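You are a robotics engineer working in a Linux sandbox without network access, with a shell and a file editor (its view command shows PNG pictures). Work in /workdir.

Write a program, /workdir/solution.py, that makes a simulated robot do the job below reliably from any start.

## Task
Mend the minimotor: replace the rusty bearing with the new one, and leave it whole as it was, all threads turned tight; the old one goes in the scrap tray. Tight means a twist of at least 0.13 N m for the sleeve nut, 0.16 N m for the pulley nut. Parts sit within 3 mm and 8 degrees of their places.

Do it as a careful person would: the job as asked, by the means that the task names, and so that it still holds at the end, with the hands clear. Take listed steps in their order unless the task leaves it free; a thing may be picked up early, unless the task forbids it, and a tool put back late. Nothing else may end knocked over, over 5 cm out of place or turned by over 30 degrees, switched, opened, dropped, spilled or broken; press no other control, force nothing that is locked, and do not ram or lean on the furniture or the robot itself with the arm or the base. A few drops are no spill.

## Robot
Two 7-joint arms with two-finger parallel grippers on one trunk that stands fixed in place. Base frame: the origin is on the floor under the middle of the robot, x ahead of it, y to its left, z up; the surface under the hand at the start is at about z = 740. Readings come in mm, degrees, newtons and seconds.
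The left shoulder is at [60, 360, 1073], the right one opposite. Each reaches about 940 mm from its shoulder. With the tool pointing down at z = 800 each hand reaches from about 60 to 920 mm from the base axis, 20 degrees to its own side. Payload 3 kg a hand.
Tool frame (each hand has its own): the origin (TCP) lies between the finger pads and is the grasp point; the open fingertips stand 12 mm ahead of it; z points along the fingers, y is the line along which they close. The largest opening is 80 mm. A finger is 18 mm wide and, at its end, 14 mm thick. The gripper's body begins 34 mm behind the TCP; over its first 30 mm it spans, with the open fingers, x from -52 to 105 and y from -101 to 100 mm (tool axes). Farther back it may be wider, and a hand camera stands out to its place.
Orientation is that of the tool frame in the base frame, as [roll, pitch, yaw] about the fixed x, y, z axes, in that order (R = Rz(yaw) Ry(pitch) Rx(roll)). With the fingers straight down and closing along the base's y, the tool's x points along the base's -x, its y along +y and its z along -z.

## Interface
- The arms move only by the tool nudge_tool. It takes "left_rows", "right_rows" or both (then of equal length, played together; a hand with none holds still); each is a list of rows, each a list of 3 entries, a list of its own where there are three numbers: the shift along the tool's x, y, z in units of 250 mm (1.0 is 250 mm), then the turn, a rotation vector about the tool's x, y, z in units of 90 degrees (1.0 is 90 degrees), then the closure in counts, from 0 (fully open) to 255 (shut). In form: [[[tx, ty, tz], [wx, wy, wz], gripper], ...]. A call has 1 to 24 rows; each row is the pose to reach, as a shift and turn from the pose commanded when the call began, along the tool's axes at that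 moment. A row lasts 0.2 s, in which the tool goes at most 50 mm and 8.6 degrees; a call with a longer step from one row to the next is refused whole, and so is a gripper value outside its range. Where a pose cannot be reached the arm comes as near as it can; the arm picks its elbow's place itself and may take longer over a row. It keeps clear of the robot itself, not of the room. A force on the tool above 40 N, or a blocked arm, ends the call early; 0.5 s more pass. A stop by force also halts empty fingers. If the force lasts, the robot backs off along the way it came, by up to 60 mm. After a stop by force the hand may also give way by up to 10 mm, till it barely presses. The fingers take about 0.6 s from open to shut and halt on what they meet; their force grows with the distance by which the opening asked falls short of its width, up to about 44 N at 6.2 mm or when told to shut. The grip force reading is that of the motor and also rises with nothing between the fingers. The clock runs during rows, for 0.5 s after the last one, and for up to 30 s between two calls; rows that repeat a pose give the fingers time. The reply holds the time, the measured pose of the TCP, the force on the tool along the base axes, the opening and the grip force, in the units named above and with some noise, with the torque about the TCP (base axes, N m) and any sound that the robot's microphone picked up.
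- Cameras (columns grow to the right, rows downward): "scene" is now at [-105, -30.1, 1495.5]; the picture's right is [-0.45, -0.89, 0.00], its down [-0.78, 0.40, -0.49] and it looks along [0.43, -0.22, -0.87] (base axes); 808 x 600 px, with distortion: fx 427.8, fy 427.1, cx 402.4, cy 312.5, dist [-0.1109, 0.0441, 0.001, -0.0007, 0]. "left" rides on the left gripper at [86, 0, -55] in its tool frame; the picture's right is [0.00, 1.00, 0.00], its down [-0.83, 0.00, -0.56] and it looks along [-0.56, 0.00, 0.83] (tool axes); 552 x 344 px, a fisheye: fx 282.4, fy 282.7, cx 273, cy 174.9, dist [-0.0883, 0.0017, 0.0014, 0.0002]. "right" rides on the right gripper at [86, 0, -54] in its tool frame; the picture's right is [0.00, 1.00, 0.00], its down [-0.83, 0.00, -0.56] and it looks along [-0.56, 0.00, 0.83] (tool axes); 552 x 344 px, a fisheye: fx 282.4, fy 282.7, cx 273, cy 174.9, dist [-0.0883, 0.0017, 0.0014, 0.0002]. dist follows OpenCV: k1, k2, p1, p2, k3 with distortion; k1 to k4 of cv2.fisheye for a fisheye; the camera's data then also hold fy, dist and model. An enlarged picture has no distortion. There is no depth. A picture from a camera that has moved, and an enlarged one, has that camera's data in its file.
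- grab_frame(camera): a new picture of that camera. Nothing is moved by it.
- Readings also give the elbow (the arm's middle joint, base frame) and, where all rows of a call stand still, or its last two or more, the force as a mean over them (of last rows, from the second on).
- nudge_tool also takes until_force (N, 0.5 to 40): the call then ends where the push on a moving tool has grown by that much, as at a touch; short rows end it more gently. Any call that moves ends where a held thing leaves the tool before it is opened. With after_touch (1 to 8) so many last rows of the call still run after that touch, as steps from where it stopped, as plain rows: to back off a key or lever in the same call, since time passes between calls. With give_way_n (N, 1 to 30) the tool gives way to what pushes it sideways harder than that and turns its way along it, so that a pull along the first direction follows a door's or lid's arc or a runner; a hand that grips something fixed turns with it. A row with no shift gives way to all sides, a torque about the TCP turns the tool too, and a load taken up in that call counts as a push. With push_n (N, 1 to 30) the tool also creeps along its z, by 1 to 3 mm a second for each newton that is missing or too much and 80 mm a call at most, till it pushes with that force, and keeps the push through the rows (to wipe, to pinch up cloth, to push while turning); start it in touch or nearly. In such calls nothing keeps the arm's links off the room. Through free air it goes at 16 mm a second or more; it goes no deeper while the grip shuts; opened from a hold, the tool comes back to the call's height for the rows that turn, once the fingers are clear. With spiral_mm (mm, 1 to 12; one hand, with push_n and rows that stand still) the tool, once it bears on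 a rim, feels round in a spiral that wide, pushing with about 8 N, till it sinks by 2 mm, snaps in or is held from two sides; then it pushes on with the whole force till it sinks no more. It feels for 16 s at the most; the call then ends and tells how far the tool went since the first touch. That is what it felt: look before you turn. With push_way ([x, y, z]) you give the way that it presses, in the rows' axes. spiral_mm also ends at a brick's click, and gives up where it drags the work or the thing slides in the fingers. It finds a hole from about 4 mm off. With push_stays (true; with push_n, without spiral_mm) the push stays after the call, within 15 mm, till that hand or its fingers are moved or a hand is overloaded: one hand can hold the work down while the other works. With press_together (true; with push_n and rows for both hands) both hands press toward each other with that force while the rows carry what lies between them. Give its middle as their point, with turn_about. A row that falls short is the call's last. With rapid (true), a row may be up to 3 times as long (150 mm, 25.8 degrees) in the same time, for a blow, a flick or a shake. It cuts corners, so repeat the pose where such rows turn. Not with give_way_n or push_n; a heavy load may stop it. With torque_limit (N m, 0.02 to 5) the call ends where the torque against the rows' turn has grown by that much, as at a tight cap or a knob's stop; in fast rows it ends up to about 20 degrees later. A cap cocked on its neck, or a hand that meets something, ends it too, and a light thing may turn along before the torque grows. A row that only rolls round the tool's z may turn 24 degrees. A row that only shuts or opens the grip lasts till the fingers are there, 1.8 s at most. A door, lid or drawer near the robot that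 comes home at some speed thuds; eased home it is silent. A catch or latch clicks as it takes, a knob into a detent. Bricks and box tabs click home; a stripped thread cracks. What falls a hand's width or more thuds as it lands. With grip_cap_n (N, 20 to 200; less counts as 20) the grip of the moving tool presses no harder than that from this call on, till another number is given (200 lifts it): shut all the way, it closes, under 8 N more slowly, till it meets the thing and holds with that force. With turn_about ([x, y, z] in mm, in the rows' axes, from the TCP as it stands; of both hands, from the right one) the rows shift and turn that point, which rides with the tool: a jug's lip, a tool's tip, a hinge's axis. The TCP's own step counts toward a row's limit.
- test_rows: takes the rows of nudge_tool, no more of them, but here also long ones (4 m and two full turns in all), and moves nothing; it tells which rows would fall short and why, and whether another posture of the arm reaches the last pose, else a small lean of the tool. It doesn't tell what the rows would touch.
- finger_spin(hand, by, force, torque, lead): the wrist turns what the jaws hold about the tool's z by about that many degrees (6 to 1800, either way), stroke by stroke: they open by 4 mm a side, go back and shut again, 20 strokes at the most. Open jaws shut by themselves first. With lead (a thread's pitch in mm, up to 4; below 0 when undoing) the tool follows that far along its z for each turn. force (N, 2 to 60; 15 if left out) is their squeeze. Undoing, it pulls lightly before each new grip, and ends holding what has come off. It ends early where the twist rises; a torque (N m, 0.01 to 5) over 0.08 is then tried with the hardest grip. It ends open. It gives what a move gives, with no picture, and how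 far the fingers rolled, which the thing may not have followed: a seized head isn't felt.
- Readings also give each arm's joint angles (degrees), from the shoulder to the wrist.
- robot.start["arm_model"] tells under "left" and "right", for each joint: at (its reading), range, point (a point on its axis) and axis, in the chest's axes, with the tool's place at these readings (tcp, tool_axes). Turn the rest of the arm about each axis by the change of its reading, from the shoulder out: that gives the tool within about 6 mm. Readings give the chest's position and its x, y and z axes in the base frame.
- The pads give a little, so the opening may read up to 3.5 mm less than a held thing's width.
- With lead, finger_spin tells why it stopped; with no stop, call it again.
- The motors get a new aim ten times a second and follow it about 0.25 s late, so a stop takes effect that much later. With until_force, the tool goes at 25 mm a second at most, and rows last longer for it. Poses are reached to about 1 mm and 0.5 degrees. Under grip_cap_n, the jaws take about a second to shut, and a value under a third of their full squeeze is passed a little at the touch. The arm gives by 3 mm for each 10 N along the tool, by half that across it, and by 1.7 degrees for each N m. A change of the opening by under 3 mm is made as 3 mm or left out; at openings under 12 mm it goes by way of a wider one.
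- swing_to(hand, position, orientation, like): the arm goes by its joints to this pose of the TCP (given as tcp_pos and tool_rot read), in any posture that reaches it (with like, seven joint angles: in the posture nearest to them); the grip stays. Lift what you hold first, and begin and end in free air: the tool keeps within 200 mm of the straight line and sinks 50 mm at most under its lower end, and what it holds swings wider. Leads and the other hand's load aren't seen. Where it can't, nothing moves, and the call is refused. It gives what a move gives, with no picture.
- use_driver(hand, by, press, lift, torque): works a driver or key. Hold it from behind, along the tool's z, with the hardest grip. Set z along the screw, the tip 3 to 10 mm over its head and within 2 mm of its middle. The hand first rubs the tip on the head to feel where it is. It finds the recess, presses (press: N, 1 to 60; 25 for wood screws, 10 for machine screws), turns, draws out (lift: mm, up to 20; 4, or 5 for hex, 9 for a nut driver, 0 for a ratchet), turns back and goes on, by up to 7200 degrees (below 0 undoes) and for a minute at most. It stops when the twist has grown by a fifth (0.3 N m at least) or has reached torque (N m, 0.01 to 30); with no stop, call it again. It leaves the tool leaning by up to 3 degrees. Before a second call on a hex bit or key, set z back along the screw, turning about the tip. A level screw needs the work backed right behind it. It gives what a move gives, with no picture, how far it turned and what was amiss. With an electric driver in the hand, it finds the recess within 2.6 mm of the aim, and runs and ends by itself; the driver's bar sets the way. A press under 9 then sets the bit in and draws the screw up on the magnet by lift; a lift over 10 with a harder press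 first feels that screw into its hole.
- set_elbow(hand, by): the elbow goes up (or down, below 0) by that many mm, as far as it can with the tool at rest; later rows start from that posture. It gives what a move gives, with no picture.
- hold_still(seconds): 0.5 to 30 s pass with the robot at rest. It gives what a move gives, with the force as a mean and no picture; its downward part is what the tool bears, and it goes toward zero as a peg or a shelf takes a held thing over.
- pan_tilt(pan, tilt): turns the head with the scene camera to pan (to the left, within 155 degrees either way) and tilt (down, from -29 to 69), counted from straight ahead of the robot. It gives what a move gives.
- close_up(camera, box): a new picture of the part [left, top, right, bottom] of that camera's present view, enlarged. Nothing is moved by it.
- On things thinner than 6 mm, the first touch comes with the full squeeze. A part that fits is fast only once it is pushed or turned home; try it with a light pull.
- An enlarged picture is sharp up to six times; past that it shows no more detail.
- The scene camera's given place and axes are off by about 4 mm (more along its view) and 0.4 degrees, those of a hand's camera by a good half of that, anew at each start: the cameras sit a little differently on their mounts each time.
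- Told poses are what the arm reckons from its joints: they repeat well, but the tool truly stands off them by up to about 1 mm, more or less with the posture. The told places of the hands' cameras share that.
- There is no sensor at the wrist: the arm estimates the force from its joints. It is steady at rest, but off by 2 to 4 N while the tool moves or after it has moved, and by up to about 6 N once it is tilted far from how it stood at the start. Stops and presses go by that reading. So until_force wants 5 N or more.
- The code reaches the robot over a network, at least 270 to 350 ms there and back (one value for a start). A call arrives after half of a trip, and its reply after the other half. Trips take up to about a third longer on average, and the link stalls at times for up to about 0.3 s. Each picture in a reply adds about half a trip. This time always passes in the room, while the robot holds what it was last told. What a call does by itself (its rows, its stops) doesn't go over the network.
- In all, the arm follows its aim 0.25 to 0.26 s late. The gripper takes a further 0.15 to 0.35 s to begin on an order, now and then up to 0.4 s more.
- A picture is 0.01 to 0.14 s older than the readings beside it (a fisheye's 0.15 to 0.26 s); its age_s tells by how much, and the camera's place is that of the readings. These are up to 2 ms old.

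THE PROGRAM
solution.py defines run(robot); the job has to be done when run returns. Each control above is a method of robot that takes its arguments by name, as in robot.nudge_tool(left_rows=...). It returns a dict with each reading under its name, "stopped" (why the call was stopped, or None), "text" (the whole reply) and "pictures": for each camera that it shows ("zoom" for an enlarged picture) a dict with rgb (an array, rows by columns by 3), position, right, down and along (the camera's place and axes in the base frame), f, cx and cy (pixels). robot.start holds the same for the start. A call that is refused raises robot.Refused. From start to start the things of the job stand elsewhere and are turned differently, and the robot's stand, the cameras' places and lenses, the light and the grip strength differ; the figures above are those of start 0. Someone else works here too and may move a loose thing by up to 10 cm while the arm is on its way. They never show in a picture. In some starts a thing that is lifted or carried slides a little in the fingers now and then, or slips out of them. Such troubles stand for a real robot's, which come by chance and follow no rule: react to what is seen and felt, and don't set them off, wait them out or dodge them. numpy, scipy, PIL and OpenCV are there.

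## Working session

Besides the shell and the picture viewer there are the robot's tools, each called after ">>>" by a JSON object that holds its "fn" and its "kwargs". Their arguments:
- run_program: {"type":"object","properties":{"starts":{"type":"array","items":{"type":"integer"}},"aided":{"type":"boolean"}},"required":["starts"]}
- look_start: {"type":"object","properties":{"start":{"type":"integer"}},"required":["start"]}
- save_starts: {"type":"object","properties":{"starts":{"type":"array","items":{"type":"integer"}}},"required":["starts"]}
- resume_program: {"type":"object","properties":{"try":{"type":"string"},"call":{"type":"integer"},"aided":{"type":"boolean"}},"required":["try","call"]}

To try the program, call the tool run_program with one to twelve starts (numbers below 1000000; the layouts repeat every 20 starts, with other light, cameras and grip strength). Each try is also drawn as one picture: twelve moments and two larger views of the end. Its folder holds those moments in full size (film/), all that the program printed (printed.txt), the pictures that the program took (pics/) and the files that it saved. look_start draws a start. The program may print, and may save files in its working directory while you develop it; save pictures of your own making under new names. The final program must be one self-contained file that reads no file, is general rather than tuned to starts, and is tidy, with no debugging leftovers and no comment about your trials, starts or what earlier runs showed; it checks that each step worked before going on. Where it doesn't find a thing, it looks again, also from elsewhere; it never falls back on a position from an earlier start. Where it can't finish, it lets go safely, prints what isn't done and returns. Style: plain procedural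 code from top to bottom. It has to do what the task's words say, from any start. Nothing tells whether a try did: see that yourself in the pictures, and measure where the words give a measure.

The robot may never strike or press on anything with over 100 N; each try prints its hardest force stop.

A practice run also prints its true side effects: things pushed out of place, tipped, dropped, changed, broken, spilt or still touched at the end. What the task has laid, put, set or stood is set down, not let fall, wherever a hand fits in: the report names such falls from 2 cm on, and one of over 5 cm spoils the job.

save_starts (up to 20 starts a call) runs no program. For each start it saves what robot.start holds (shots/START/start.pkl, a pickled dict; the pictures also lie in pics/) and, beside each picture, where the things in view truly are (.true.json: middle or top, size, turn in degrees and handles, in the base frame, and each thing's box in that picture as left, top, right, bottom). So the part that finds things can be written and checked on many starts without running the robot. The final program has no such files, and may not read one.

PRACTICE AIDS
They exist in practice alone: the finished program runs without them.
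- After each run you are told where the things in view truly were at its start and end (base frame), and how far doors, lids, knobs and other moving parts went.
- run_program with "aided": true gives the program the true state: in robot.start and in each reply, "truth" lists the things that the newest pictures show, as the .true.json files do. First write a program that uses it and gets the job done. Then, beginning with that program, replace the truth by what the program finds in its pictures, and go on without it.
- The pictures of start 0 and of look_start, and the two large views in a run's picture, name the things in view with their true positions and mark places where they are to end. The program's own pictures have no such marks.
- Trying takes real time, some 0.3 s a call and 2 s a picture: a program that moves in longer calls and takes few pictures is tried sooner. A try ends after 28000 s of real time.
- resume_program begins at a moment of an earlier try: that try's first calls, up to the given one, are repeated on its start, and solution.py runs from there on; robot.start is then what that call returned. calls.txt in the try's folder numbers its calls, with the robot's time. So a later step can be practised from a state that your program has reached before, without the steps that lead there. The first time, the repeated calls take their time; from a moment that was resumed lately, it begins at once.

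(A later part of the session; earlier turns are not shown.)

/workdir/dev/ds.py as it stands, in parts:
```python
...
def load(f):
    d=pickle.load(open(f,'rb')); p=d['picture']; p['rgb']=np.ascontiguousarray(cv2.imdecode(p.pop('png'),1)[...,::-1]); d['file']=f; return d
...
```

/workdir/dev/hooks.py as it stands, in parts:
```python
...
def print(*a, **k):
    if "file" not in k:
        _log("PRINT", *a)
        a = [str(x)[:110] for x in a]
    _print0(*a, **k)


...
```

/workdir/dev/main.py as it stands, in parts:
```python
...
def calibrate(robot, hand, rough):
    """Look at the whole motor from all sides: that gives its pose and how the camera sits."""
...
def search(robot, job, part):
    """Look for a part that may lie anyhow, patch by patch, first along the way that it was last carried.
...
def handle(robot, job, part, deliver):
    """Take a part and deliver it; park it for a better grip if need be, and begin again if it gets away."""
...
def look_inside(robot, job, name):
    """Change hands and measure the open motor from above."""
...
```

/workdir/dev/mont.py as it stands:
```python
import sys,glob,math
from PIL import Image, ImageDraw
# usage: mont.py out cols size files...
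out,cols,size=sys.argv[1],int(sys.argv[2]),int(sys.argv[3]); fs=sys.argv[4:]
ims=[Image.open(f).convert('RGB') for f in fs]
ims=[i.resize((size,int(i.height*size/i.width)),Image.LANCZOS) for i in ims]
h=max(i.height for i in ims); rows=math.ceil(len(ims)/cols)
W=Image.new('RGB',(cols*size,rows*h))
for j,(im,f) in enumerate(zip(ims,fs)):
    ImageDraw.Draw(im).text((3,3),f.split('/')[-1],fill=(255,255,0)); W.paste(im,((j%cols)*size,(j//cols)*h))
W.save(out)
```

```bash
cd /workdir; python3 - <<'E'
import pickle,numpy as np
np.set_printoptions(precision=1,suppress=True)
s=pickle.load(open('shots/0/start.pkl','rb'))
m=s['arm_model']['right']
for k,v in m.items(): print(k,np.array(v))
print([k for k in s])
E
grep -h "hardest press" runs/03[2-6]*/log.txt | sed 's/.*hardest press of base, trunk or arm so far: \([0-9]*\) N.*/\1/' | sort -n | uniq -c; grep -l "hardest press" runs/03[2-6]*/log.txt; cat dev/hooks.py
```

```text
at [  4.   -4.    3.2 115.6   0.2  68.4   7.1]
range [[-164.  164.]
 [ -99.   99.]
 [-164.  164.]
 [   6.  174.]
 [-164.  164.]
 [ -33.  179.]
 [-209.  119.]]
point [[  60.  -360.     0. ]
 [  60.  -360.     0. ]
 [  37.8 -361.5  315.2]
 [ 119.5 -351.3  321. ]
 [ 504.  -303.3  256.6]
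 [ 504.  -303.3  256.6]
 [ 591.4 -292.5  149.7]]
axis [[ 0.   0.   1. ]
 [-0.1  1.   0. ]
 [-0.1 -0.   1. ]
 [-0.1  1.  -0. ]
 [ 0.9  0.1 -0.4]
 [-0.1  1.   0. ]
 [ 0.   0.  -1. ]]
slides [False False False False False False False]
tcp [ 591.4 -292.5   49.7]
tool_axes [[-1.  0. -0.]
 [ 0.  1.  0.]
 [ 0.  0. -1.]]
['stopped', 'text', 'clock', 'left_tcp_pos', 'left_tool_rot', 'left_ft_force', 'left_moment', 'left_width', 'left_grip_force', 'left_joint angles', 'left_elbow', 'right_tcp_pos', 'right_tool_rot', 'right_ft_force', 'right_moment', 'right_width', 'right_grip_force', 'right_joint angles', 'right_elbow', 'chest position', 'chest axes', 'head pan, tilt', 'pictures', 'arm_model']
      1 114
runs/036_start103/log.txt


# ================================================================ DEV HOOKS
import sys as _sys, pickle as _pickle, base64 as _b64, time as _time, traceback as _tb, re as _re, os as _os
np.set_printoptions(precision=2, suppress=True, linewidth=220)
_D = dict(n=0, clock=0.0, pic=0, depth=0, truth=None)
_logf = open("log.txt", "w")


def _log(*a):
    print(f"{_D['n']:4d} {_D['clock']:6.1f} " + "  " * _D["depth"] + " ".join(str(x) for x in a), file=_logf, flush=True)


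class _Robot:
    def __init__(self, robot):
        self._r = robot
        self.start, self.Refused = robot.start, robot.Refused

    def __getattr__(self, name):
        f = getattr(self._r, name)

        def call(**k):
            _D["n"] += 1
            if _D["n"] > 3500 or _D["clock"] > _LIMIT:
                _print0("DEV LIMIT")
                raise SystemExit
            try:
                r = f(**k)
            except self._r.Refused as e:
                _log("REFUSED", name, e)
                raise
            _D["clock"] = r.get("clock", _D["clock"]) or _D["clock"]
            if r.get("truth"):
                _D["truth"] = r["truth"]
            if name == "nudge_tool":
                h = "left" if "left_rows" in k else "right"
                opts = {a: (np.round(b, 2).tolist() if a == "push_way" else b) for a, b in k.items() if "rows" not in a}
                heard = _re.findall(r"heard[^\n]*", r["text"])
                _log(f". {h[0]} {len(k[h + '_rows'])}r", opts or "", r[h + "_tcp_pos"], r[h + "_tool_rot"], "F", r[h + "_ft_force"],
                     "M", r[h + "_moment"], "w", r[h + "_width"], "g", r[h + "_grip_force"], "j7", r[h + "_joint angles"][6], "J", np.round(r[h + "_joint angles"]).astype(int).tolist(), "E", np.round(r[h + "_elbow"]).astype(int).tolist(),
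                     ("STOP " + str(r["stopped"])[:200]) if r["stopped"] else "", heard or "")
                if "spiral_mm" in k or "short" in r["text"]:
                    _log("   text:", " | ".join(l for l in r["text"].split("\n") if "short" in l or not _re.match(r"(left|right|chest|clock|head)[_ :]", l))[:500])
            elif name == "swing_to":
                h = k["hand"]
                _log(". swing", k, "->", r[h + "_tcp_pos"], r[h + "_tool_rot"], np.round(r[h + "_joint angles"]).astype(int).tolist(), r["stopped"] or "")
            elif name == "test_rows":
                _log(". test", r["text"][:160].replace("\n", " "))
            return r
        return call


def _short(x):
    if isinstance(x, dict):
        return x.get("name", "")
    if isinstance(x, np.ndarray):
        return str(x) if x.size < 13 else ""
    if isinstance(x, (list, tuple)):
        return "(" + ",".join(_short(y) for y in x) + ")" if len(x) < 4 else ""
    if isinstance(x, float):
        return f"{x:.2f}"
    if isinstance(x, (int, str, bool)) or x is None:
        return str(x)
    return ""


def _trace(name):
    if name not in globals():
        return
    f = globals()[name]

    def g(*a, **k):
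        _log(">", name, *[s for s in map(_short, a) if s])
        _D["depth"] += 1
        try:
            r = f(*a, **k)
        except Exception as e:
            _D["depth"] -= 1
            _log("!", name, type(e).__name__, e)
            raise
        _D["depth"] -= 1
        if r is not None:
            _log("<", name, _short(r))
        return r
    globals()[name] = g


for _n in ("survey calibrate sight measure_grip search sight_motor sight_stud go_over take seat set_down check_place handle unscrew "
           "screw_on park scrap press_home fit choose_grip look_inside withdraw find_tray drag_out swing_over").split():
    _trace(_n)

_match0 = match


def match(picture, edges, guesses, *a, **k):
    t = _time.process_time()
    pose, met = _match0(picture, edges, guesses, *a, **k)
    if _sys._getframe(1).f_code.co_name == "sightings" or _sys._getframe(2).f_code.co_name in ("fit_freely", "sightings"):
        return pose, met
    guess = guesses[len(guesses) // 2]
    _D["pic"] += 1
    who = _sys._getframe(1).f_code.co_name
    part = _sys._getframe(1).f_locals.get("part", {}).get("name")
    im = np.ascontiguousarray(picture["rgb"][..., ::-1]).copy()
    for u, v in project(picture, placed(edges, pose)[:, 0]):
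        if abs(u) < 5000 and abs(v) < 5000:
            cv2.circle(im, (int(u * 16), int(v * 16)), 16, (0, 255, 0), -1, cv2.LINE_AA, 4)
    cv2.putText(im, f"{who} {met:.2f}", (5, im.shape[0] - 8), 0, 0.7, (0, 255, 255), 2)
    cv2.imwrite(f"m{_D['pic']:03d}.jpg", im)
    _pickle.dump(dict(picture=_keep(picture), edges=edges, guess=guess, pose=pose, met=met, who=who, part=part), open(f"m{_D['pic']:03d}.pkl", "wb"))
    _log(f"match m{_D['pic']:03d} {who} met {met:.2f} pose", pose, "off", pose - guess, f"cpu {_time.process_time() - t:.1f}")
    if _D["truth"]:
        near = [x for x in _D["truth"] if "centre" in x and np.linalg.norm(np.array(x["centre"][:2]) - pose[:2]) < 10]
        _log("   truth", [(x["name"], x["centre"], x.get("yaw")) for x in near if "board" not in x["name"]])
    return pose, met


def _keep(picture):
    keep = {a: b for a, b in picture.items() if a not in ("layers", "rgb")}
    keep["png"] = cv2.imencode(".jpg", picture["rgb"][..., ::-1], [cv2.IMWRITE_JPEG_QUALITY, 97])[1]
    return keep


def _true_ones(name):
    key = name.replace("left ", "").replace("right ", "")
    return [(x["name"], x["centre"], x.get("yaw"), "tilt", x.get("tilt")) for x in _D["truth"] or [] if "centre" in x and x["name"].endswith(key)]


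_view0, _sightings0 = view_from_above, sightings


def view_from_above(robot, job, part, point, slant, radius):
    p = _view0(robot, job, part, point, slant, radius)
    if p is not None:
        _D["pic"] += 1
        _D["views"] = (_D.get("views", [])[:1] if slant else []) + [(_D["pic"], p)]
        cv2.imwrite(f"m{_D['pic']:03d}.jpg", p["rgb"][..., ::-1])
        _pickle.dump(dict(picture=_keep(p), who="view", part=part["name"], point=point, slant=slant, truth=_D["truth"], board=job["board"], tray=job["tray"],
                          ats={n: q["at"] for n, q in job["parts"].items()}), open(f"m{_D['pic']:03d}.pkl", "wb"))
        _log(f"view m{_D['pic']:03d} slant {slant} rel", point[:3] - job["board"][:3], _true_ones(part["name"]))
    return p


def sightings(robot, job, part, point):
    t = _time.process_time()
    for pose, met in _sightings0(robot, job, part, point):
        for n, p in _D["views"]:
            im = np.ascontiguousarray(p["rgb"][..., ::-1]).copy()
            for u, v in project(p, placed(outline(p, part, pose), pose)[:, 0]):
                if abs(u) < 5000 and abs(v) < 5000:
                    cv2.circle(im, (int(u * 16), int(v * 16)), 12, (0, 255, 0), -1, cv2.LINE_AA, 4)
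            cv2.putText(im, f"{part['name']} {met:.2f}", (5, im.shape[0] - 8), 0, 0.7, (0, 255, 255), 2)
            cv2.imwrite(f"s{_D['views'][-1][0]:03d}_{n:03d}.jpg", im)
        _log(f"SIGHTING s{_D['views'][-1][0]:03d} {part['name']} credit {met:.2f} pose", pose, "middle", middle_of(part, pose), f"cpu {_time.process_time() - t:.1f}")
        yield pose, met


def _truth_line(robot, names=None):
    r = robot.grab_frame(camera="scene")
    return [(x["name"], x.get("centre"), x.get("yaw")) for x in r.get("truth") or [] if _re.search("nut|collar|pulley|shield|bearing$", x["name"])]


_find0 = find_oblong


def find_oblong(*a):
    r = _find0(*a)
    _log("oblong", _short(r))
    return r


_plan0 = plan


def plan(robot, job):
    first = 0
    if _RESUME:
        first, state, _D["n"] = _pickle.loads(_b64.b64decode(_RESUME))
        for name in ("left", "right"):
            state[name]["mount"]["rgb"] = np.zeros(state[name]["mount"]["rgb"], np.uint8)
            job[name].update(state[name])
        for name, at in state["at"].items():
            job["parts"][name].update(at)
        job.update(state["rest"])

    def wrap(i, what, step):
        def g():
            if _STOP is not None and i >= _STOP:
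                raise SystemExit
            state = {n: dict(job[n], mount=dict(job[n]["mount"], rgb=job[n]["mount"]["rgb"].shape)) for n in ("left", "right")}
            fresh = make_parts()
            state["at"] = {n: {k: v for k, v in p.items() if k == "at" or k not in fresh[n]} for n, p in job["parts"].items()}
            state["rest"] = {k: v for k, v in job.items() if k not in ("left", "right", "parts")}
            _pickle.dump((i, state, _D["n"]), open(f"state{i:02d}.pkl", "wb"))
            _log("=====", i, what)
            step()
            if i == 0:
                _log("lens", job["left"]["lens"], job["right"]["lens"], "motor", job["left"]["motor"], job["right"]["motor"])
        return what, g
    return [wrap(i, w, s) for i, (w, s) in enumerate(_plan0(robot, job))][first:]


_run0, _print0 = run, print


def print(*a, **k):
    if "file" not in k:
        _log("PRINT", *a)
        a = [str(x)[:110] for x in a]
    _print0(*a, **k)


_hand0 = make_hand


def run(robot):
    r = _Robot(robot)
    if _RESUME:
        state = _pickle.loads(_b64.b64decode(_RESUME))[1]
        globals()["make_hand"] = lambda robot, name, side: {}
    try:
        _run0(r)
    except SystemExit:
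        _log("dev stop")
    except Exception:
        _log(_tb.format_exc())
        _print0(_tb.format_exc()[-800:])
    _log("END")
    _print0("calls", _D["n"], "clock", _D["clock"])
```

```bash
mkdir -p /workdir/dev && cd /workdir && cat > dev/ikfit.py <<'E'
import re,glob,sys,pickle,numpy as np,cv2
from scipy.spatial.transform import Rotation as R
np.set_printoptions(precision=1,suppress=True,linewidth=200)
S=pickle.load(open('shots/0/start.pkl','rb'))
def rod(a,ang): return cv2.Rodrigues(np.radians(np.array(a,float)*ang))[0]
def chain(m,J):
    Rm,t=np.eye(3),np.array(S['chest position'],float); P=[];A=[]
    for p,a,d in zip(np.array(m['point']),np.array(m['axis']),J-np.array(m['at'])):
        P.append(t+Rm@p);A.append(Rm@a)
        Rm=Rm@rod(a,d); t=P[-1]-Rm@p
    return np.array(P),np.array(A),t+Rm@m['tcp'],Rm@np.array(m['tool_axes']).T
def data():
    out=[]
    for f in sorted(glob.glob('runs/03[246]_start*/log.txt')):
        prev={}
        for l in open(f):
            if '. swing' in l: prev={}
            m=re.search(r'^\s*(\d+).*\. ([rl]) (\d+)r (.*?) ?\[([-\d., ]+)\] \[([-\d., ]+)\] F .* J \[([^]]*)\] E \[([^]]*)\](.*)',l)
            if not m: continue
            t,r,J,E=[np.array(eval('['+m[i]+']'),float) for i in (5,6,7,8)]
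            cur=dict(t=t,R=R.from_euler('xyz',r,degrees=True).as_matrix(),J=J,E=E,n=int(m[3]),f=f[5:17],call=int(m[1]))
            h=m[2]
            if h in prev and 'STOP' not in m[9] and (np.linalg.norm(prev[h]['t']-t)>40): out.append((h,prev[h],cur))
            prev[h]=cur
    return out
def lean(Rm): return np.degrees(np.arctan2(Rm[2,0],-Rm[2,2]))
def yaw(Rm): return np.degrees(np.arctan2(Rm[1,1],Rm[0,1]))-90
def axes(y,l): return rod([0,0,1],y)@rod([0,1,0],l)@np.diag([-1.,1,-1])
def path(h,a,b):
    s=1 if h=='l' else -1
    def wound(c):
        az=np.degrees(np.arctan2(c['t'][1]-360*s,c['t'][0]-60)); w=az+s*(c['J'][6]+c['J'][4]*np.cos(np.radians(c['J'][5])))
        return np.r_[c['t'],w+(yaw(c['R'])-w+180)%360-180,lean(c['R'])]
    return np.linspace(wound(a),wound(b),max(b['n'],4)+1)[1:]
def sim(h,a,b,W,null=None):
    m=S['arm_model']['left' if h=='l' else 'right']; J=a['J'].copy(); lim=np.array(m['range'])
    for p in path(h,a,b):
        for k in range(2):
            P,A,t,Rm=chain(m,J)
            Jac=np.r_[np.cross(A,t-P).T,300*A.T]
            e=np.r_[p[:3]-t,300*R.from_matrix(axes(*p[3:])@Rm.T).as_rotvec()]
            Pi=W[:,None]*np.linalg.pinv(Jac*W,1e-3)
            d=np.degrees(Pi@e)
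            if null is not None: d=d+(np.eye(7)-Pi@Jac)@null(J,h)
            J=np.clip(J+d,*lim.T)
    return J,chain(m,J)[0][3]
if __name__=='__main__':
    D=data(); print(len(D)); pickle.dump(D,open('/tmp/ik.pkl','wb'))
    h,a,b=D[0]; print(chain(S['arm_model']['left' if h=='l' else 'right'],a['J'])[2:],a)
    rs=np.random.RandomState(0); sub=[D[i] for i in rs.choice(len(D),400,replace=False)]
    for h in 'rl':
        err=[];mv=[]
        for hh,a,b in sub:
            if hh!=h: continue
            J,E=sim(h,a,b,np.ones(7)); err.append(np.linalg.norm(E-b['E'])); mv.append(np.linalg.norm(a['E']-b['E']))
        print(h,len(err),np.percentile(err,[50,75,90,99]),np.percentile(mv,[50,75,90,99]))
E
python3 dev/ikfit.py
```

```text
4423
(array([ 553.2,   90.1, 1045.1]), array([[-0.9, -0.4, -0. ],
       [-0.4,  0.9,  0. ],
       [ 0. ,  0. , -1. ]])) {'t': array([ 551.1,   90.7, 1046.5]), 'R': array([[-0.9, -0.4, -0. ],
       [-0.4,  0.9, -0. ],
       [ 0. , -0. , -1. ]]), 'J': array([28., 23., 17., 92., -7., 66., 24.]), 'E': array([ 221., -247., 1333.]), 'n': 11, 'f': '032_start25/', 'call': 4}
r 101 [ 1.2  2.7  3.7 10.2] [110.5 157.9 230.  335.4]
l 299 [ 0.8  1.5  3.6 10.3] [110.8 142.5 179.2 266.7]
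```

```bash
cd /workdir && cat > /tmp/bound.py <<'E'
import sys; sys.path.insert(0,'dev')
from ikfit import *
m=S['arm_model']['right']; lim=np.array(m['range'])
stops=[];free=[]
for f in sorted(glob.glob('runs/03[1246]_start*/log.txt')):
    my=None;prev=None;step=''
    for l in open(f):
        q=re.search(r'< survey \(\[\s*([-\d.]+)\s+([-\d.]+)',l)
        if q and my is None: mx,my=float(q[1]),float(q[2])
        q=re.search(r'> (handle.*|calibrate.*|look_inside.*|withdraw)',l)
        if q: step=q[1][:18]
        if '. swing' in l: prev=None
        q=re.search(r'^\s*(\d+).*\. (r) (\d+)r (.*?) ?\[([-\d., ]+)\] \[([-\d., ]+)\] F .* J \[([^]]*)\] E \[([^]]*)\](.*)',l)
        if not q or my is None: continue
        t,r,J,E=[np.array(eval('['+q[i]+']'),float) for i in (5,6,7,8)]
        cur=dict(t=t,R=R.from_euler('xyz',r,degrees=True).as_matrix(),J=J,E=E,n=int(q[3]))
        if 'STOP' in q[9] and 'as was asked' not in q[9] and 'spiral' not in l:
            P=chain(m,J)[0]; stops.append((f[5:17],q[1],round(my),np.round(E-[mx,my,0]),np.round(P[[4,6],1]-my),q[9][30:90]))
        elif prev is not None and np.linalg.norm(prev['t']-t)>20:
            Jc=prev['J'].copy(); worst=None
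            for p in path('r',prev,cur):
                for k in range(2):
                    P,A,tt,Rm=chain(m,Jc)
                    Jac=np.r_[np.cross(A,tt-P).T,300*A.T]
                    e=np.r_[p[:3]-tt,300*R.from_matrix(axes(*p[3:])@Rm.T).as_rotvec()]
                    Jc=np.clip(Jc+np.degrees(np.linalg.pinv(Jac,1e-3)@e),*lim.T)
                P=chain(m,Jc)[0]; k=2+P[2:,1].argmin()
                if worst is None or P[k,1]-my<worst[0]: worst=(P[k,1]-my,k,P[k,0]-mx,P[k,2])
            free.append((*np.round(worst).tolist(),f[5:17],q[1],round(my),step))
        prev=cur
for s in stops: print(*s)
free.sort()
for x in free[:45]: print(*x)
print(len(free),[sum(x[0]<-l for x in free) for l in (540,550,560,570,580)])
E
python3 /tmp/bound.py
```

```text
031_start11/ 760 91 [-229. -441. 1360.] [-308. -267.] hand): the held thing left the tool; the commanded pose is n
031_start15/ 525 41 [-296. -614. 1304.] [-337. -275.] hand): the arm was blocked; the commanded pose is now the me
031_start15/ 534 41 [-331. -619. 1310.] [-307. -284.] hand): the arm was blocked (forearm on something outside); t
031_start15/ 536 41 [-342. -607. 1323.] [-312. -288.] hand): the arm was blocked; the commanded pose is now the me
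031_start15/ 538 41 [-350. -615. 1318.] [-326. -303.] hand): the arm was blocked (forearm on something outside); t
032_start31/ 221 83 [-203. -376. 1324.] [-122.  -43.] hand): the held thing left the tool; the commanded pose is n
032_start31/ 367 83 [-332. -598. 1352.] [-313. -224.]  hand): the arm was blocked (forearm on something outside); 
032_start31/ 369 83 [-337. -607. 1348.] [-315. -225.] hand): the arm was blocked (forearm on something outside); t
032_start33/ 306 182 [-206. -573. 1340.] [-456. -437.] hand): the arm was blocked (forearm on something outside); t
036_start103 732 99 [-520. -618. 1328.] [-375. -324.] hand): the arm was blocked (forearm on something outside); t
036_start103 733 99 [-532. -606. 1329.] [-371. -323.] hand): the arm was blocked (forearm on something outside); t
036_start103 735 99 [-558. -608. 1311.] [-362. -314.] hand): the arm was blocked (forearm on something outside); t
036_start103 744 99 [-448. -608. 1358.] [-420. -348.] hand): the arm was blocked (forearm on something outside); t
036_start103 745 99 [-456. -599. 1362.] [-420. -351.] hand): the arm was blocked (forearm on something outside); t
036_start103 810 99 [-510. -598. 1344.] [-415. -352.] hand): the arm was blocked (forearm on something outside); t
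036_start103 811 99 [-530. -608. 1329.] [-417. -351.] hand): the arm was blocked (forearm on something outside); t
036_start105 505 91 [-380. -441. 1383.] [-378. -332.] hand): the held thing left the tool; the commanded pose is n
036_start107 343 132 [-182. -403. 1306.] [-132.  -45.] hand): the held thing left the tool; the commanded pose is n
036_start107 415 132 [-234. -431. 1352.] [-200. -138.] hand): the held thing left the tool; the commanded pose is n
-655.0 2.0 -325.0 1306.0 034_start54/ 294 91 handle new bearing
-642.0 2.0 -335.0 1370.0 036_start113 629 190 handle new bearing
-641.0 2.0 -344.0 1372.0 036_start113 560 190 handle new bearing
-632.0 2.0 -350.0 1375.0 036_start113 538 190 handle new bearing
-632.0 2.0 -338.0 1373.0 036_start113 551 190 handle new bearing
-625.0 2.0 -342.0 1292.0 031_start15/ 510 41 handle rusty beari
-622.0 2.0 -348.0 1296.0 031_start15/ 522 41 handle rusty beari
-620.0 2.0 -346.0 1377.0 036_start113 633 190 handle new bearing
-618.0 2.0 -359.0 1301.0 031_start15/ 528 41 handle new bearing
-618.0 2.0 -353.0 1379.0 036_start113 564 190 handle new bearing
-618.0 2.0 -339.0 1299.0 031_start15/ 513 41 handle rusty beari
-614.0 2.0 -568.0 1285.0 036_start103 737 99 handle new bearing
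-613.0 2.0 -360.0 1315.0 036_start105 602 91 handle new bearing
-611.0 2.0 -523.0 1354.0 036_start113 493 190 handle new bearing
-610.0 2.0 -359.0 1381.0 036_start113 542 190 handle new bearing
-610.0 2.0 -337.0 1303.0 036_start105 580 91 handle new bearing
-607.0 2.0 -471.0 1348.0 036_start105 577 91 handle new bearing
-606.0 2.0 -350.0 1381.0 036_start113 554 190 handle new bearing
-602.0 2.0 -487.0 1350.0 036_start105 576 91 handle new bearing
-598.0 2.0 -369.0 1320.0 031_start15/ 531 41 handle new bearing
-596.0 2.0 -286.0 1367.0 036_start113 675 190 handle new bearing
-596.0 2.0 -278.0 1364.0 036_start113 682 190 handle new bearing
-595.0 2.0 -557.0 1340.0 036_start110 586 198 look_inside left
-595.0 2.0 -250.0 1350.0 032_start33/ 303 182 handle new bearing
-594.0 2.0 -305.0 1310.0 031_start15/ 516 41 handle rusty beari
-594.0 2.0 -294.0 1370.0 036_start113 683 190 handle new bearing
-591.0 2.0 -252.0 1351.0 032_start33/ 297 182 handle new bearing
-587.0 2.0 -309.0 1374.0 032_start33/ 308 182 withdraw
-586.0 2.0 -496.0 1369.0 036_start113 496 190 handle new bearing
-586.0 2.0 -341.0 1356.0 034_start54/ 290 91 handle new bearing
-585.0 2.0 -509.0 1369.0 032_start30/ 22 198 calibrate right [4
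-585.0 2.0 -213.0 1330.0 036_start113 469 190 handle new bearing
-584.0 2.0 -228.0 1340.0 032_start33/ 291 182 handle new bearing
-583.0 3.0 -580.0 1355.0 036_start105 643 91 look_inside left
-581.0 2.0 -209.0 1329.0 036_start113 474 190 handle new bearing
-580.0 2.0 -222.0 1336.0 032_start33/ 294 182 handle new bearing
-579.0 2.0 -654.0 1204.0 036_start103 821 99 handle new bearing
-579.0 2.0 -583.0 1295.0 036_start103 729 99 handle new bearing
-577.0 2.0 -558.0 1329.0 036_start107 471 132 look_inside left
-577.0 2.0 -554.0 1368.0 036_start109 22 198 calibrate right [5
-577.0 2.0 -503.0 1368.0 034_start53/ 23 198 calibrate right [4
-577.0 2.0 -503.0 1368.0 036_start110 22 198 calibrate right [4
-576.0 2.0 -584.0 1296.0 036_start103 806 99 handle new bearing
-576.0 2.0 -552.0 1369.0 034_start49/ 22 198 calibrate right [5
-574.0 2.0 -182.0 1307.0 036_start113 678 190 handle new bearing
1703 [191, 146, 83, 50, 35]
```

```bash
cd /workdir && grep -E "^ +[0-9]+ .*\. r " runs/032_start30/log.txt | sed -n 1,22p | sed 's/F \[.*j7//' | cut -c1-150; echo; grep -E "^ +(62[6-9]|630) .*\. r " runs/036_start113/log.txt | sed 's/F \[.*j7//' | cut -c1-150;  grep -E "^ +(29[2-5]) .*\. r " runs/034_start54/log.txt | sed 's/F \[.*j7//' | cut -c1-150; python3 dev/story.py 036_start101 860 920;  python3 dev/story.py 036_start102 940 1246; python3 dev/story.py 036_start105 750 1268;  python3 dev/story.py 036_start106 400 440
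```

```text
   4    8.3   . r 9r  [460.2, 198.3, 1047.1] [-179.9, -0.1, -145.8]  23.6 J [44, 26, 13, 86, -6, 68, 24] E [200, -199, 1320]  
   6   12.3   . r 10r  [454.3, 196.5, 987.2] [180.0, -0.2, 149.9]  85.8 J [52, 28, 4, 92, -2, 60, 86] E [192, -184, 1314]  
   8   15.9   . r 10r  [453.1, 195.7, 986.7] [-180.0, 0.0, -145.3]  24.4 J [43, 28, 14, 92, -7, 60, 24] E [207, -195, 1314]  
  10   19.4   . r 10r  [453.1, 195.9, 987.1] [-179.7, -0.1, -80.1]  -37.1 J [35, 30, 24, 92, -14, 61, -37] E [222, -206, 1311]  
  12   23.0   . r 10r  [453.7, 196.0, 986.7] [-180.0, 0.3, -15.3]  -98.6 J [26, 32, 35, 92, -20, 62, -99] E [242, -217, 1304]  
  14   26.4   . r 10r  [453.5, 195.5, 986.8] [179.9, -0.3, 49.6]  -159.8 J [20, 35, 43, 92, -26, 63, -160] E [258, -229, 1297]  
  16   30.2   . r 11r  [423.4, 132.8, 997.1] [-179.9, -0.2, -25.2]  -92.6 J [21, 18, 35, 110, -13, 56, -93] E [195, -257, 1352]  
  18   33.1   . r 7r  [516.6, 225.5, 997.1] [179.9, -0.1, -65.3]  -54.7 J [36, 42, 24, 70, -17, 71, -55] E [258, -175, 1255]  
  20   35.4   . r 4r  [453.1, 195.4, 1046.7] [179.9, 0.2, -65.3]  -52.5 J [32, 27, 28, 88, -13, 68, -52] E [216, -216, 1321]  
  22   40.1 . r 16r  [429.3, -282.4, 1117.7] [180.0, 0.1, 179.8]  8.0 J [3, -33, 8, 143, 4, 69, 8] E [-42, -354, 1383]  
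 211  520.7   . r 16r  [453.2, 195.8, 986.0] [-179.7, -41.8, 119.9]  80.4 J [21, 27, 30, 105, 39, 45, 80] E [240, -247, 1321]  
 212  522.1   . r 2r  [454.6, 196.1, 966.5] [-179.8, -41.8, 119.9]  79.0 J [21, 29, 30, 105, 39, 43, 79] E [247, -243, 1314]  
 214  524.3       . r 1r  [454.6, 196.1, 966.5] [-179.8, -41.8, 119.9]  79.0 J [21, 29, 30, 105, 39, 43, 79] E [247, -243, 1314]  
 215  525.8       . r 3r  [454.3, 196.2, 916.8] [179.9, -42.1, 119.7]  75.1 J [22, 34, 30, 105, 40, 39, 75] E [265, -234, 1294]  
 217  527.7     . r 2r  [453.7, 196.5, 907.1] [179.9, -42.1, 119.7]  74.4 J [22, 35, 30, 105, 40, 38, 74] E [268, -232, 1290]  
 218  530.6     . r 10r {'until_force': 8} [453.7, 196.3, 882.1] [179.9, -42.0, 119.7]  72.6 J [22, 38, 30, 105, 41, 36, 73] E [277, -227, 1278]  
 219  532.5     . r 1r  [453.7, 196.2, 882.2] [179.9, -42.1, 119.8]  72.5 J [22, 38, 30, 105, 41, 36, 72] E [277, -227, 1278]  
 220  534.4     . r 5r {'until_force': 30} [453.4, 196.0, 888.2] [179.9, -42.1, 119.8]  72.9 J [22, 37, 30, 105, 41, 36, 73] E [275, -228, 1281]  ['he
 221  536.4     . r 5r {'until_force': 15} [453.4, 196.1, 906.2] [179.9, -42.1, 119.8]  74.2 J [22, 35, 30, 105, 40, 38, 74] E [268, -232, 1290]  
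 226  539.7     . r 4r  [453.3, 195.3, 960.7] [179.9, -42.1, 119.8]  78.0 J [21, 29, 30, 106, 40, 42, 78] E [247, -243, 1313]  
 227  544.6     . r 20r  [459.7, -51.6, 961.4] [179.9, -42.4, -89.9]  -23.4 J [14, 23, 38, 110, -37, 91, -23] E [227, -266, 1337]  
 228  547.1     . r 8r  [459.4, -51.2, 838.7] [179.8, -42.0, -89.9]  -15.0 J [16, 37, 34, 110, -45, 82, -15] E [281, -248, 1286]  

 626 1141.0     . r 1r  [377.2, 45.7, 987.3] [179.4, -34.0, 150.5]  42.7 J [107, 17, -69, 123, 49, 75, 43] E [98, -221, 1366]  
 629 1145.4     . r 11r  [296.1, 10.5, 987.4] [-179.9, -6.0, -135.0]  27.1 J [121, -20, -63, 140, -19, 56, 27] E [159, -382, 1383]  
 294  586.2       . r 5r  [358.7, -3.7, 1057.0] [-179.9, -34.2, 44.9]  -123.0 J [-73, 43, 121, 152, -74, 36, -123] E [181, -516, 1333]  
861 down 13,160,18,-90,-32 | 872 grip 13,160,18,-90,0 w23 | 890 STOP stopped in row 3 (left hand): it sank and bears again, or is held from two sides; the | seat | 893 OUTCOME ok collar 118s | 894 grip -36,279,28,0,0 w28 | 
907 DROP pulley at [ 87 33 177 ] | slip | s169 0.59 @104,64,12 t179/31 | 917 NOROOM | drag_out | 919 OUTCOME FAIL pulley from call 893 there is no room for the hand at the pulley | 919 PRINT Stopped: there is no room for the hand at the pulley. Not done: put back the pulley,
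961 OUTCOME ok right sleeve nut 164s | 962 grip -31,205,36,-30,0 w19 | 
973 DROP left sleeve nut at [ -0 44 194] | slip | s135 0.22 @-13,95,9 t90/-65 | 1086 grip -9,85,16,-75,-32 w19 | 1156 down -4,182,17,-15,-30 | s168 0.44 @-16,185,7 t79/-17 | 1176 grip -6,182,15,-195,-12 w19 | m169 sight met 0.30 | s171 0.48 @-17,186,11 t79/-17 | 1189 grip -6,183,19,-15,44 w19 | m172 sight met 0.30 | s174 0.45 @-16,185,7 t79/-17 | 1202 grip -6,182,15,-195,-12 w19 | m175 sight met 0.28 | s177 0.42 @-17,188,13 t79/-16 | 1215 grip -6,185,21,-15,44 w19 | m178 sight met 0.30 | s180 0.35 @-16,187,10 t77/-16 | 1229 grip -6,184,18,-15,44 w19 | m181 sight met 0.35 | s183 0.48 @-16,186,7 t79/-17 | 1242 grip -6,182,15,-195,-12 w19 | m184 sight met 0.26 | 1246 OUTCOME FAIL left sleeve nut from call 961 the hand doesn't get at the left sleeve nut | 1246 PRINT Stopped: the hand doesn't get at the left sleeve nut. Not done: put back the left sl
771 OUTCOME ok right sleeve nut 164s | 772 grip -30,204,35,-30,0 w19 | 
784 DROP left sleeve nut at [ 20 69 185] | slip | s133 0.56 @21,69,16 t0/0 | 794 NOROOM | drag_out | 984 grip -26,-13,161,-15,0 w19 | m187 sight met 0.08 | 1268 NOROOM | drag_out | 1268 OUTCOME FAIL left sleeve nut from call 771 there is no room for the hand at the left sleev | 1268 PRINT Stopped: there is no room for the hand at the left sleeve nut. Not done: put back th
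400 grip -15,135,36,-45,0 w19 | 411 down -35,145,35,-30,0 | 421 OUTCOME ok right sleeve nut 263s | 421 grip 0,0,130,61,42 w50 | m070 sight met 0.32 | 433 down 55,150,32,60,42 | set_down False | 440 OUTCOME FAIL end shield from call 421 there is no free place for the end shield | 440 PRINT Stopped: there is no free place for the end shield. Not done: take off the end shiel
```

```bash
cd /workdir && python3 dev/lg.py 036_start105 784 830 1 | cut -c1-200 | grep -v "test " | head -60; grep -E "SIGHTING" runs/036_start105/log.txt | tail -n +1 | awk '$1>794' | sed 's/left sleeve nut//; s/cpu.*//' | awk '{$1=$1};1' | awk '$6>0.13' | cut -c1-150 | head -30
```

```text
784 1396.7 . l 6r {uf: 10} [574.8 164.4 942.3] [179.8 0.1 149.9] F [-1.2 -0.7 0.1] M [0.13] w 18.9 g 44.1
784 1396.7 FORCED DROP left sleeve nut at [20.79 69.07 185.45]
785 1397.9 . l 2r [574.8 164.4 942.4] [179.8 0.1 149.9] F [-1.0 -0.6 0.4] M [0.13] w 29.0 g 0.0 ['heard: thud']
785 1397.9 PRINT the left sleeve nut slipped out; trying again
786 1399.5 . l 4r [575.0 164.5 977.4] [-179.8 0.4 150.0] F [-1.6 -1.0 0.0] M [-0.01] w 29.0 g 0.0
786 1399.5 > search left sleeve nut
788 1401.0 . l 2r [575.0 164.4 987.4] [-179.8 0.3 149.9] F [-0.6 -2.2 2.1] M [0.02] w 29.0 g 0.0
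789 1403.0 . l 6r [609.6 144.4 986.3] [180.0 -34.3 150.3] F [1.1 -1.6 2.0] M [-0.04] w 29.0 g 0.0
790 1404.4 . l 1r [609.8 144.4 986.5] [180.0 -34.3 150.3] F [1.2 -1.6 2.1] M [-0.03] w 80.1 g 0.1
791 1404.4 view m132 slant 0 rel [20.74 69.08 0.] [('sleeve nut' [576.0 164.0 773.0] 35.0 'tilt' 0) ('sleeve nut' [555.0 51.0 885.0] 5.0 'tilt' 0)]
793 1409.0 . l 12r [593.8 232.1 987.5] [179.6 -6.0 74.9] F [-0.6 -1.8 2.4] M [0.11] w 80.1 g 0.1
794 1409.0 view m133 slant 28 rel [21.55 68.52 13.12] [('sleeve nut' [576.0 164.0 773.0] 35.0 'tilt' 0) ('sleeve nut' [555.0 51.0 885.0] 5.0 'tilt' 0)]
794 1409.0 SIGHTING s133 left sleeve nut credit 0.56 pose [575.61 164.08 757. -119.8 0. 0.] middle [575.61 164.08 773.]
794 1409.0 > take left sleeve nut
794 1409.0 > choose_grip left sleeve nut
794 1409.0 > drag_out left sleeve nut
799 1416.3 . l 1r [593.8 232.0 987.4] [179.6 -6.0 75.0] F [-0.7 -1.7 2.4] M [0.11] w 0.0 g 34.2
800 1418.5 . l 7r [575.5 168.4 986.5] [-180.0 38.0 74.9] F [-1.4 0.0 -2.8] M [0.06] w 0.0 g 33.7
801 1420.5 . l 6r [574.9 168.2 821.8] [-179.9 38.0 74.9] F [-1.7 -0.5 -0.1] M [0.27] w 0.0 g 33.9
802 1424.4 . l 18r {uf: 6} [576.0 169.0 804.3] [-179.9 38.0 74.9] F [-1.8 -0.4 0.3] M [0.24] w 0.0 g 34.1 STOP r15 touch
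803 1429.4 . l 21r {'push_n': 8 'push_way': [0.62 0.0 0.79]} [574.9 203.4 784.3] [-179.9 38.0 74.9] F [-1.7 -1.6 -2.0] M [0.3] w 0.0 g 34.5
804 1431.0 . l 4r [575.7 203.9 819.2] [-179.9 38.0 74.9] F [-2.6 -1.2 -2.2] M [0.02] w 0.0 g 33.9
804 1431.0 > search left sleeve nut
806 1433.3 . l 6r [575.2 203.5 987.7] [-179.9 38.0 75.0] F [-1.2 -0.7 -2.1] M [0.23] w 0.0 g 34.4
807 1436.3 . l 11r [565.8 165.5 986.9] [-180.0 -34.1 75.3] F [2.7 0.9 2.6] M [0.38] w 0.0 g 33.9
808 1437.9 . l 1r [565.7 165.5 986.8] [-179.9 -34.1 75.2] F [2.7 0.3 2.8] M [0.38] w 79.8 g 0.0
809 1437.9 view m134 slant 0 rel [21.44 108.48 0.] [('sleeve nut' [568.0 167.0 766.0] -6.0 'tilt' 79) ('sleeve nut' [555.0 51.0 885.0] 5.0 'tilt' 0)]
811 1441.4 . l 7r [650.9 197.8 986.9] [179.8 -5.7 44.9] F [-1.7 0.2 -0.2] M [0.03] w 79.8 g 0.1
812 1441.4 view m135 slant 28 rel [40.96 47.37 -1.66] [('sleeve nut' [568.0 167.0 766.0] -6.0 'tilt' 79) ('sleeve nut' [555.0 51.0 885.0] 5.0 'tilt' 0)]
812 1441.4 SIGHTING s135 left sleeve nut credit 0.00 pose [595.64 143.16 757. -0. 0. 0.] middle [595.64 143.16 773.]
814 1445.0 . l 3r [676.1 171.0 986.4] [-179.7 -6.0 30.0] F [-0.2 0.7 -1.3] M [0.05] w 79.8 g 0.1
815 1445.0 view m136 slant 28 rel [52.7 35.04 -6.11] [('sleeve nut' [568.0 167.0 766.0] -6.0 'tilt' 79) ('sleeve nut' [555.0 51.0 885.0] 5.0 'tilt' 0)]
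815 1445.0 SIGHTING s136 left sleeve nut credit 0.00 pose [603.85 136.64 757. -0. 0. 0.] middle [603.85 136.64 773.]
817 1450.6 . l 15r [455.7 193.7 987.0] [-179.9 -5.9 135.1] F [1.1 0.7 0.1] M [0.03] w 79.8 g 0.0
818 1450.6 view m137 slant 28 rel [-44.09 44.12 -0.25] [('sleeve nut' [568.0 167.0 766.0] -6.0 'tilt' 79) ('sleeve nut' [555.0 51.0 885.0] 5.0 'tilt' 0)]
818 1450.6 SIGHTING s137 left sleeve nut credit 0.00 pose [513.74 143.41 757. -0. 0. 0.] middle [513.74 143.41 773.]
820 1455.9 . l 13r [645.5 185.1 986.9] [-179.9 -6.1 44.9] F [-0.6 -0.2 -0.5] M [0.22] w 79.8 g 0.1
821 1455.9 view m138 slant 28 rel [36.19 33.64 -1.71] [('sleeve nut' [568.0 167.0 766.0] -6.0 'tilt' 79) ('sleeve nut' [555.0 51.0 885.0] 5.0 'tilt' 0)]
821 1455.9 SIGHTING s138 left sleeve nut credit 0.00 pose [591.3 116. 757. -0. 0. 0.] middle [591.3 116. 773.]
823 1460.4 . l 8r [455.3 277.1 986.9] [179.7 -34.2 45.2] F [0.7 -1.3 2.3] M [0.29] w 79.8 g 0.0
824 1460.4 view m139 slant 0 rel [-70.15 209.95 0.] [('sleeve nut' [568.0 167.0 766.0] -6.0 'tilt' 79) ('sleeve nut' [555.0 51.0 885.0] 5.0 'tilt' 0)]
826 1464.1 . l 8r [515.5 447.4 986.6] [-179.6 -6.0 90.0] F [0.2 -2.3 2.5] M [0.04] w 79.8 g 0.0
827 1464.1 view m140 slant 28 rel [-37.82 279.2 9.11] [('sleeve nut' [568.0 167.0 766.0] -6.0 'tilt' 79) ('sleeve nut' [555.0 51.0 885.0] 5.0 'tilt' 0)]
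827 1464.1 SIGHTING s140 left sleeve nut credit 0.00 pose [515.85 376.85 757. 0. 0. 0.] middle [515.85 376.85 773.]
829 1467.3 . l 3r [478.5 460.9 987.3] [-180.0 -6.0 105.1] F [0.1 -0.6 1.3] M [-0.02] w 79.8 g 0.0
830 1467.3 view m141 slant 28 rel [-55.6 290.92 -1.01] [('sleeve nut' [568.0 167.0 766.0] -6.0 'tilt' 79) ('sleeve nut' [555.0 51.0 885.0] 5.0 'tilt' 0)]
830 1467.3 SIGHTING s141 left sleeve nut credit 0.06 pose [511.59 374.15 787.53 -18.26 90.34 175.42] middle [495.64 375.42 787.44]
871 1531.1 SIGHTING s154 credit 0.18 pose [527.84 82.88 882.46 -0. 0. 0. ] middle [527.84 82.88 898.46]
951 1636.2 SIGHTING s176 credit 0.17 pose [808.12 80.31 740. 0. 0. 0. ] middle [808.12 80.31 756. ]
977 1674.5 SIGHTING s184 credit 0.17 pose [491.01 375.76 789.65 164.77 88.35 -0.83] middle [507.01 375.53 790.11]
1006 1708.1 SIGHTING s190 credit 0.16 pose [585.27 97.22 882.58 0. 0. 0. ] middle [585.27 97.22 898.58]
1093 1836.9 SIGHTING s213 credit 0.15 pose [ 432.29 47.61 762.58 -178.77 79.06 -179.89] middle [416.58 47.58 765.62]
1130 1885.8 SIGHTING s223 credit 0.14 pose [808.44 79.73 740. -0. 0. 0. ] middle [808.44 79.73 756. ]
1133 1889.3 SIGHTING s224 credit 0.15 pose [ 777.36 102.76 775.29 152.37 175.74 -117.63] middle [776.81 101.71 759.33]
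1136 1893.0 SIGHTING s225 credit 0.14 pose [ 792.82 77.61 753.02 -124.38 93.61 70.9 ] middle [798.04 92.7 752.01]
1148 1910.4 SIGHTING s229 credit 0.14 pose [ 312.86 219.95 770.57 -166.23 180. -83.12] middle [312.86 219.95 754.57]
1218 1991.0 SIGHTING s242 credit 0.14 pose [ 281.25 -137.62 771.13 6.98 179.89 -83.02] middle [ 281.26 -137.65 755.13]
1268 2034.3 SIGHTING s247 credit 0.16 pose [ 764.93 -108.88 740. 0. 0. 0. ] middle [ 764.93 -108.88 756. ]
```

```bash
cd /workdir && python3 dev/lg.py 036_start106 421 441 1 | cut -c1-220 | head -60
```

```text
421 775.5 m069 sight met 0.70 pose [520.93 289.77 756.97 46.59 0. 176.36] off [0.23 -0.04 -0.03 0. 0. 176.36]
421 775.5 OUTCOME ok right sleeve nut 263s
421 775.5 ===== 6 take off the end shield
421 775.5 > take end shield
421 775.5 > choose_grip end shield
422 777.5 . l 1r [519.7 289.4 826.8] [-179.9 -0.1 150.4] F [1.0 0.7 -1.3] M [-0.13] w 60.0 g 0.1
423 779.5 . l 6r [520.3 288.1 986.7] [179.7 -0.2 150.4] F [-0.2 0.6 -0.4] M [-0.06] w 60.0 g 0.0
424 783.1 . l 14r [555.8 145.3 986.7] [180.0 -41.8 -118.6] F [0.5 2.0 0.3] M [-0.09] w 60.0 g 0.1
425 784.5 . l 3r [554.9 145.1 921.4] [179.8 -42.0 -118.8] F [-0.1 1.2 1.1] M [-0.18] w 60.0 g 0.0
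426 784.5 m070 sight met 0.32 pose [556.21 143.36 854.98 0.01 0. -175.89] off [0.9 -1.31 -0.01 -0. 0. -175.89]
426 784.5 m071 with_turn met 0.58 pose [556.07 143.4 854.96 1.17 0. -121.44] off [-0.14 0.04 -0.03 1.16 0. -121.44]
427 786.6 . l 3r [556.1 142.8 911.7] [179.8 -42.0 -118.8] F [-0.1 1.9 1.8] M [-0.1] w 60.0 g 0.1
428 789.4 . l 10r {uf: 8} [556.1 143.3 886.4] [179.8 -42.0 -118.8] F [0.5 1.0 2.1] M [-0.09] w 60.0 g 0.0
429 791.1 . l 1r [555.7 143.9 886.5] [179.7 -42.0 -118.7] F [-0.4 3.7 1.4] M [-0.15] w 49.8 g 42.8
430 792.9 . l 5r {uf: 30} [555.4 144.1 891.2] [-179.7 -42.1 -119.2] F [-2.3 4.4 -3.8] M [-0.2] w 49.8 g 43.2
431 796.1 . l 12r {uf: 15} [556.4 143.1 943.7] [-179.7 -42.1 -119.1] F [0.4 0.5 -3.7] M [-0.35] w 49.8 g 42.8
431 796.1 > park end shield
433 796.1 > set_down end shield [610.41 294.9 788.53 59.94 42.]
434 798.3 . l 3r [555.9 143.5 975.1] [-179.7 -42.1 -119.1] F [1.0 1.2 -3.5] M [-0.35] w 49.8 g 42.6
435 801.1 . l 10r [610.0 295.1 976.1] [179.8 -42.0 -119.7] F [-0.2 0.6 -3.2] M [-0.16] w 49.8 g 43.4
436 803.9 . l 10r [610.1 294.8 804.9] [179.8 -42.0 -119.8] F [0.4 0.7 -1.7] M [-0.24] w 49.8 g 42.5
437 803.9 m072 measure_grip met 0.65 pose [611.22 294.4 773.1 0.64 0.63 -113.71] off [1.32 -0.22 -0.27 0.51 0.48 -83.62]
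439 806.2 . l 2r [609.3 295.2 800.4] [-179.9 -42.5 -120.5] F [1.3 0.2 -1.1] M [-0.24] w 49.8 g 43.0
440 808.0 . l 12r {uf: 6} [609.2 295.1 797.9] [-179.9 -42.5 -120.5] F [0.9 0.5 -1.6] M [-0.25] w 49.4 g 42.1 STOP r5 touch
440 808.0 ! park Trouble there is no free place for the end shield
440 808.0 ! handle Trouble there is no free place for the end shield
440 808.0 OUTCOME FAIL end shield from call 421 there is no free place for the end shield
440 808.0 PRINT Stopped: there is no free place for the end shield. Not done: take off the end shield look at the rusty bearing scrap the rusty bearing press on the new bearing look at the new bearing put back the end sh
440 808.0 > withdraw
441 809.5 . l 10r {uf: 6} [609.4 295.3 797.9] [-179.8 -42.5 -120.6] F [0.8 0.4 -1.4] M [-0.25] w 49.4 g 42.1 STOP r3 touch
```

```bash
cd /workdir && python3 dev/story.py 036_start106 0 440 | cut -c1-1500; python3 dev/mont.py view/a.png 3 520 runs/036_start106/m072.jpg runs/036_start102/m169.jpg runs/036_start102/m172.jpg runs/036_start105/m134.jpg runs/036_start101/m168.jpg runs/036_start101/m169.jpg
```

```text
41 grip 0,0,182,30,0 w27 | unscrew | 66 down 100,250,15,30,0 | 
67 DROP pulley nut at [ 99 249 31] | slip | s022 0.57 @101,250,7 t0/0 | 78 grip 101,250,15,30,0 w27 | 89 down 100,250,15,30,-0 | 97 OUTCOME ok pulley nut 135s | 97 grip 0,0,170,-0,0 w28 | 109 down -35,280,28,0,0 | 119 OUTCOME ok pulley 34s | 119 grip 0,0,148,-90,0 w23 | m029 sight met 0.37 | 131 down 25,240,17,-90,0 | 
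133 DROP collar at [ 24 240 52] | slip | s031 0.64 @26,239,6 t0/0 | 144 grip 26,239,18,-90,0 w23 | 155 down 25,240,18,-90,-0 | 163 OUTCOME ok collar 66s | 163 grip -0,45,148,-30,0 w19 | unscrew | 189 down -30,205,35,-30,-0 | 
190 DROP left sleeve nut at [ -3 62 222 ] | slip | s045 0.59 @-4,72,16 t0/0 | 222 grip -4,77,27,-90,-38 w19 | 237 down 81,139,27,-45,-38 | 250 grip 84,136,36,0,0 w19 | 261 down -30,205,36,-30,0 | 271 OUTCOME ok left sleeve nut 208s | 271 grip 0,-45,148,-30,0 w19 | unscrew | 296 down -35,145,35,-30,-0 | 
297 DROP right sleeve nut at [-17 50 222] | slip | s056 0.33 @-47,135,8 t79/-62 | 310 grip -42,126,16,-60,0 w19 | 336 down 70,141,16,30,10 | s060 0.47 @59,136,12 t89/30 | 356 grip 69,141,20,-150,-32 w19 | m061 sight met 0.21 | s063 0.52 @59,134,10 t90/30 | 369 grip 68,140,17,-150,-32 w19 | 388 down -9,138,27,30,58 | 400 grip -15,135,36,-45,0 w19 | 411 down -35,145,35,-30,0 | 421 OUTCOME ok right sleeve nut 263s | 421 grip 0,0,130,61,42 w50 | m070 sight met 0.32 | 433 down 55,150,32,60,42 | set_down False | 440 OUTCOME FAIL end shield from call 421 there is no free place for the end shield | 440 PRINT Stopped: there is no free place for the end shield. Not done: take off the end shiel
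```

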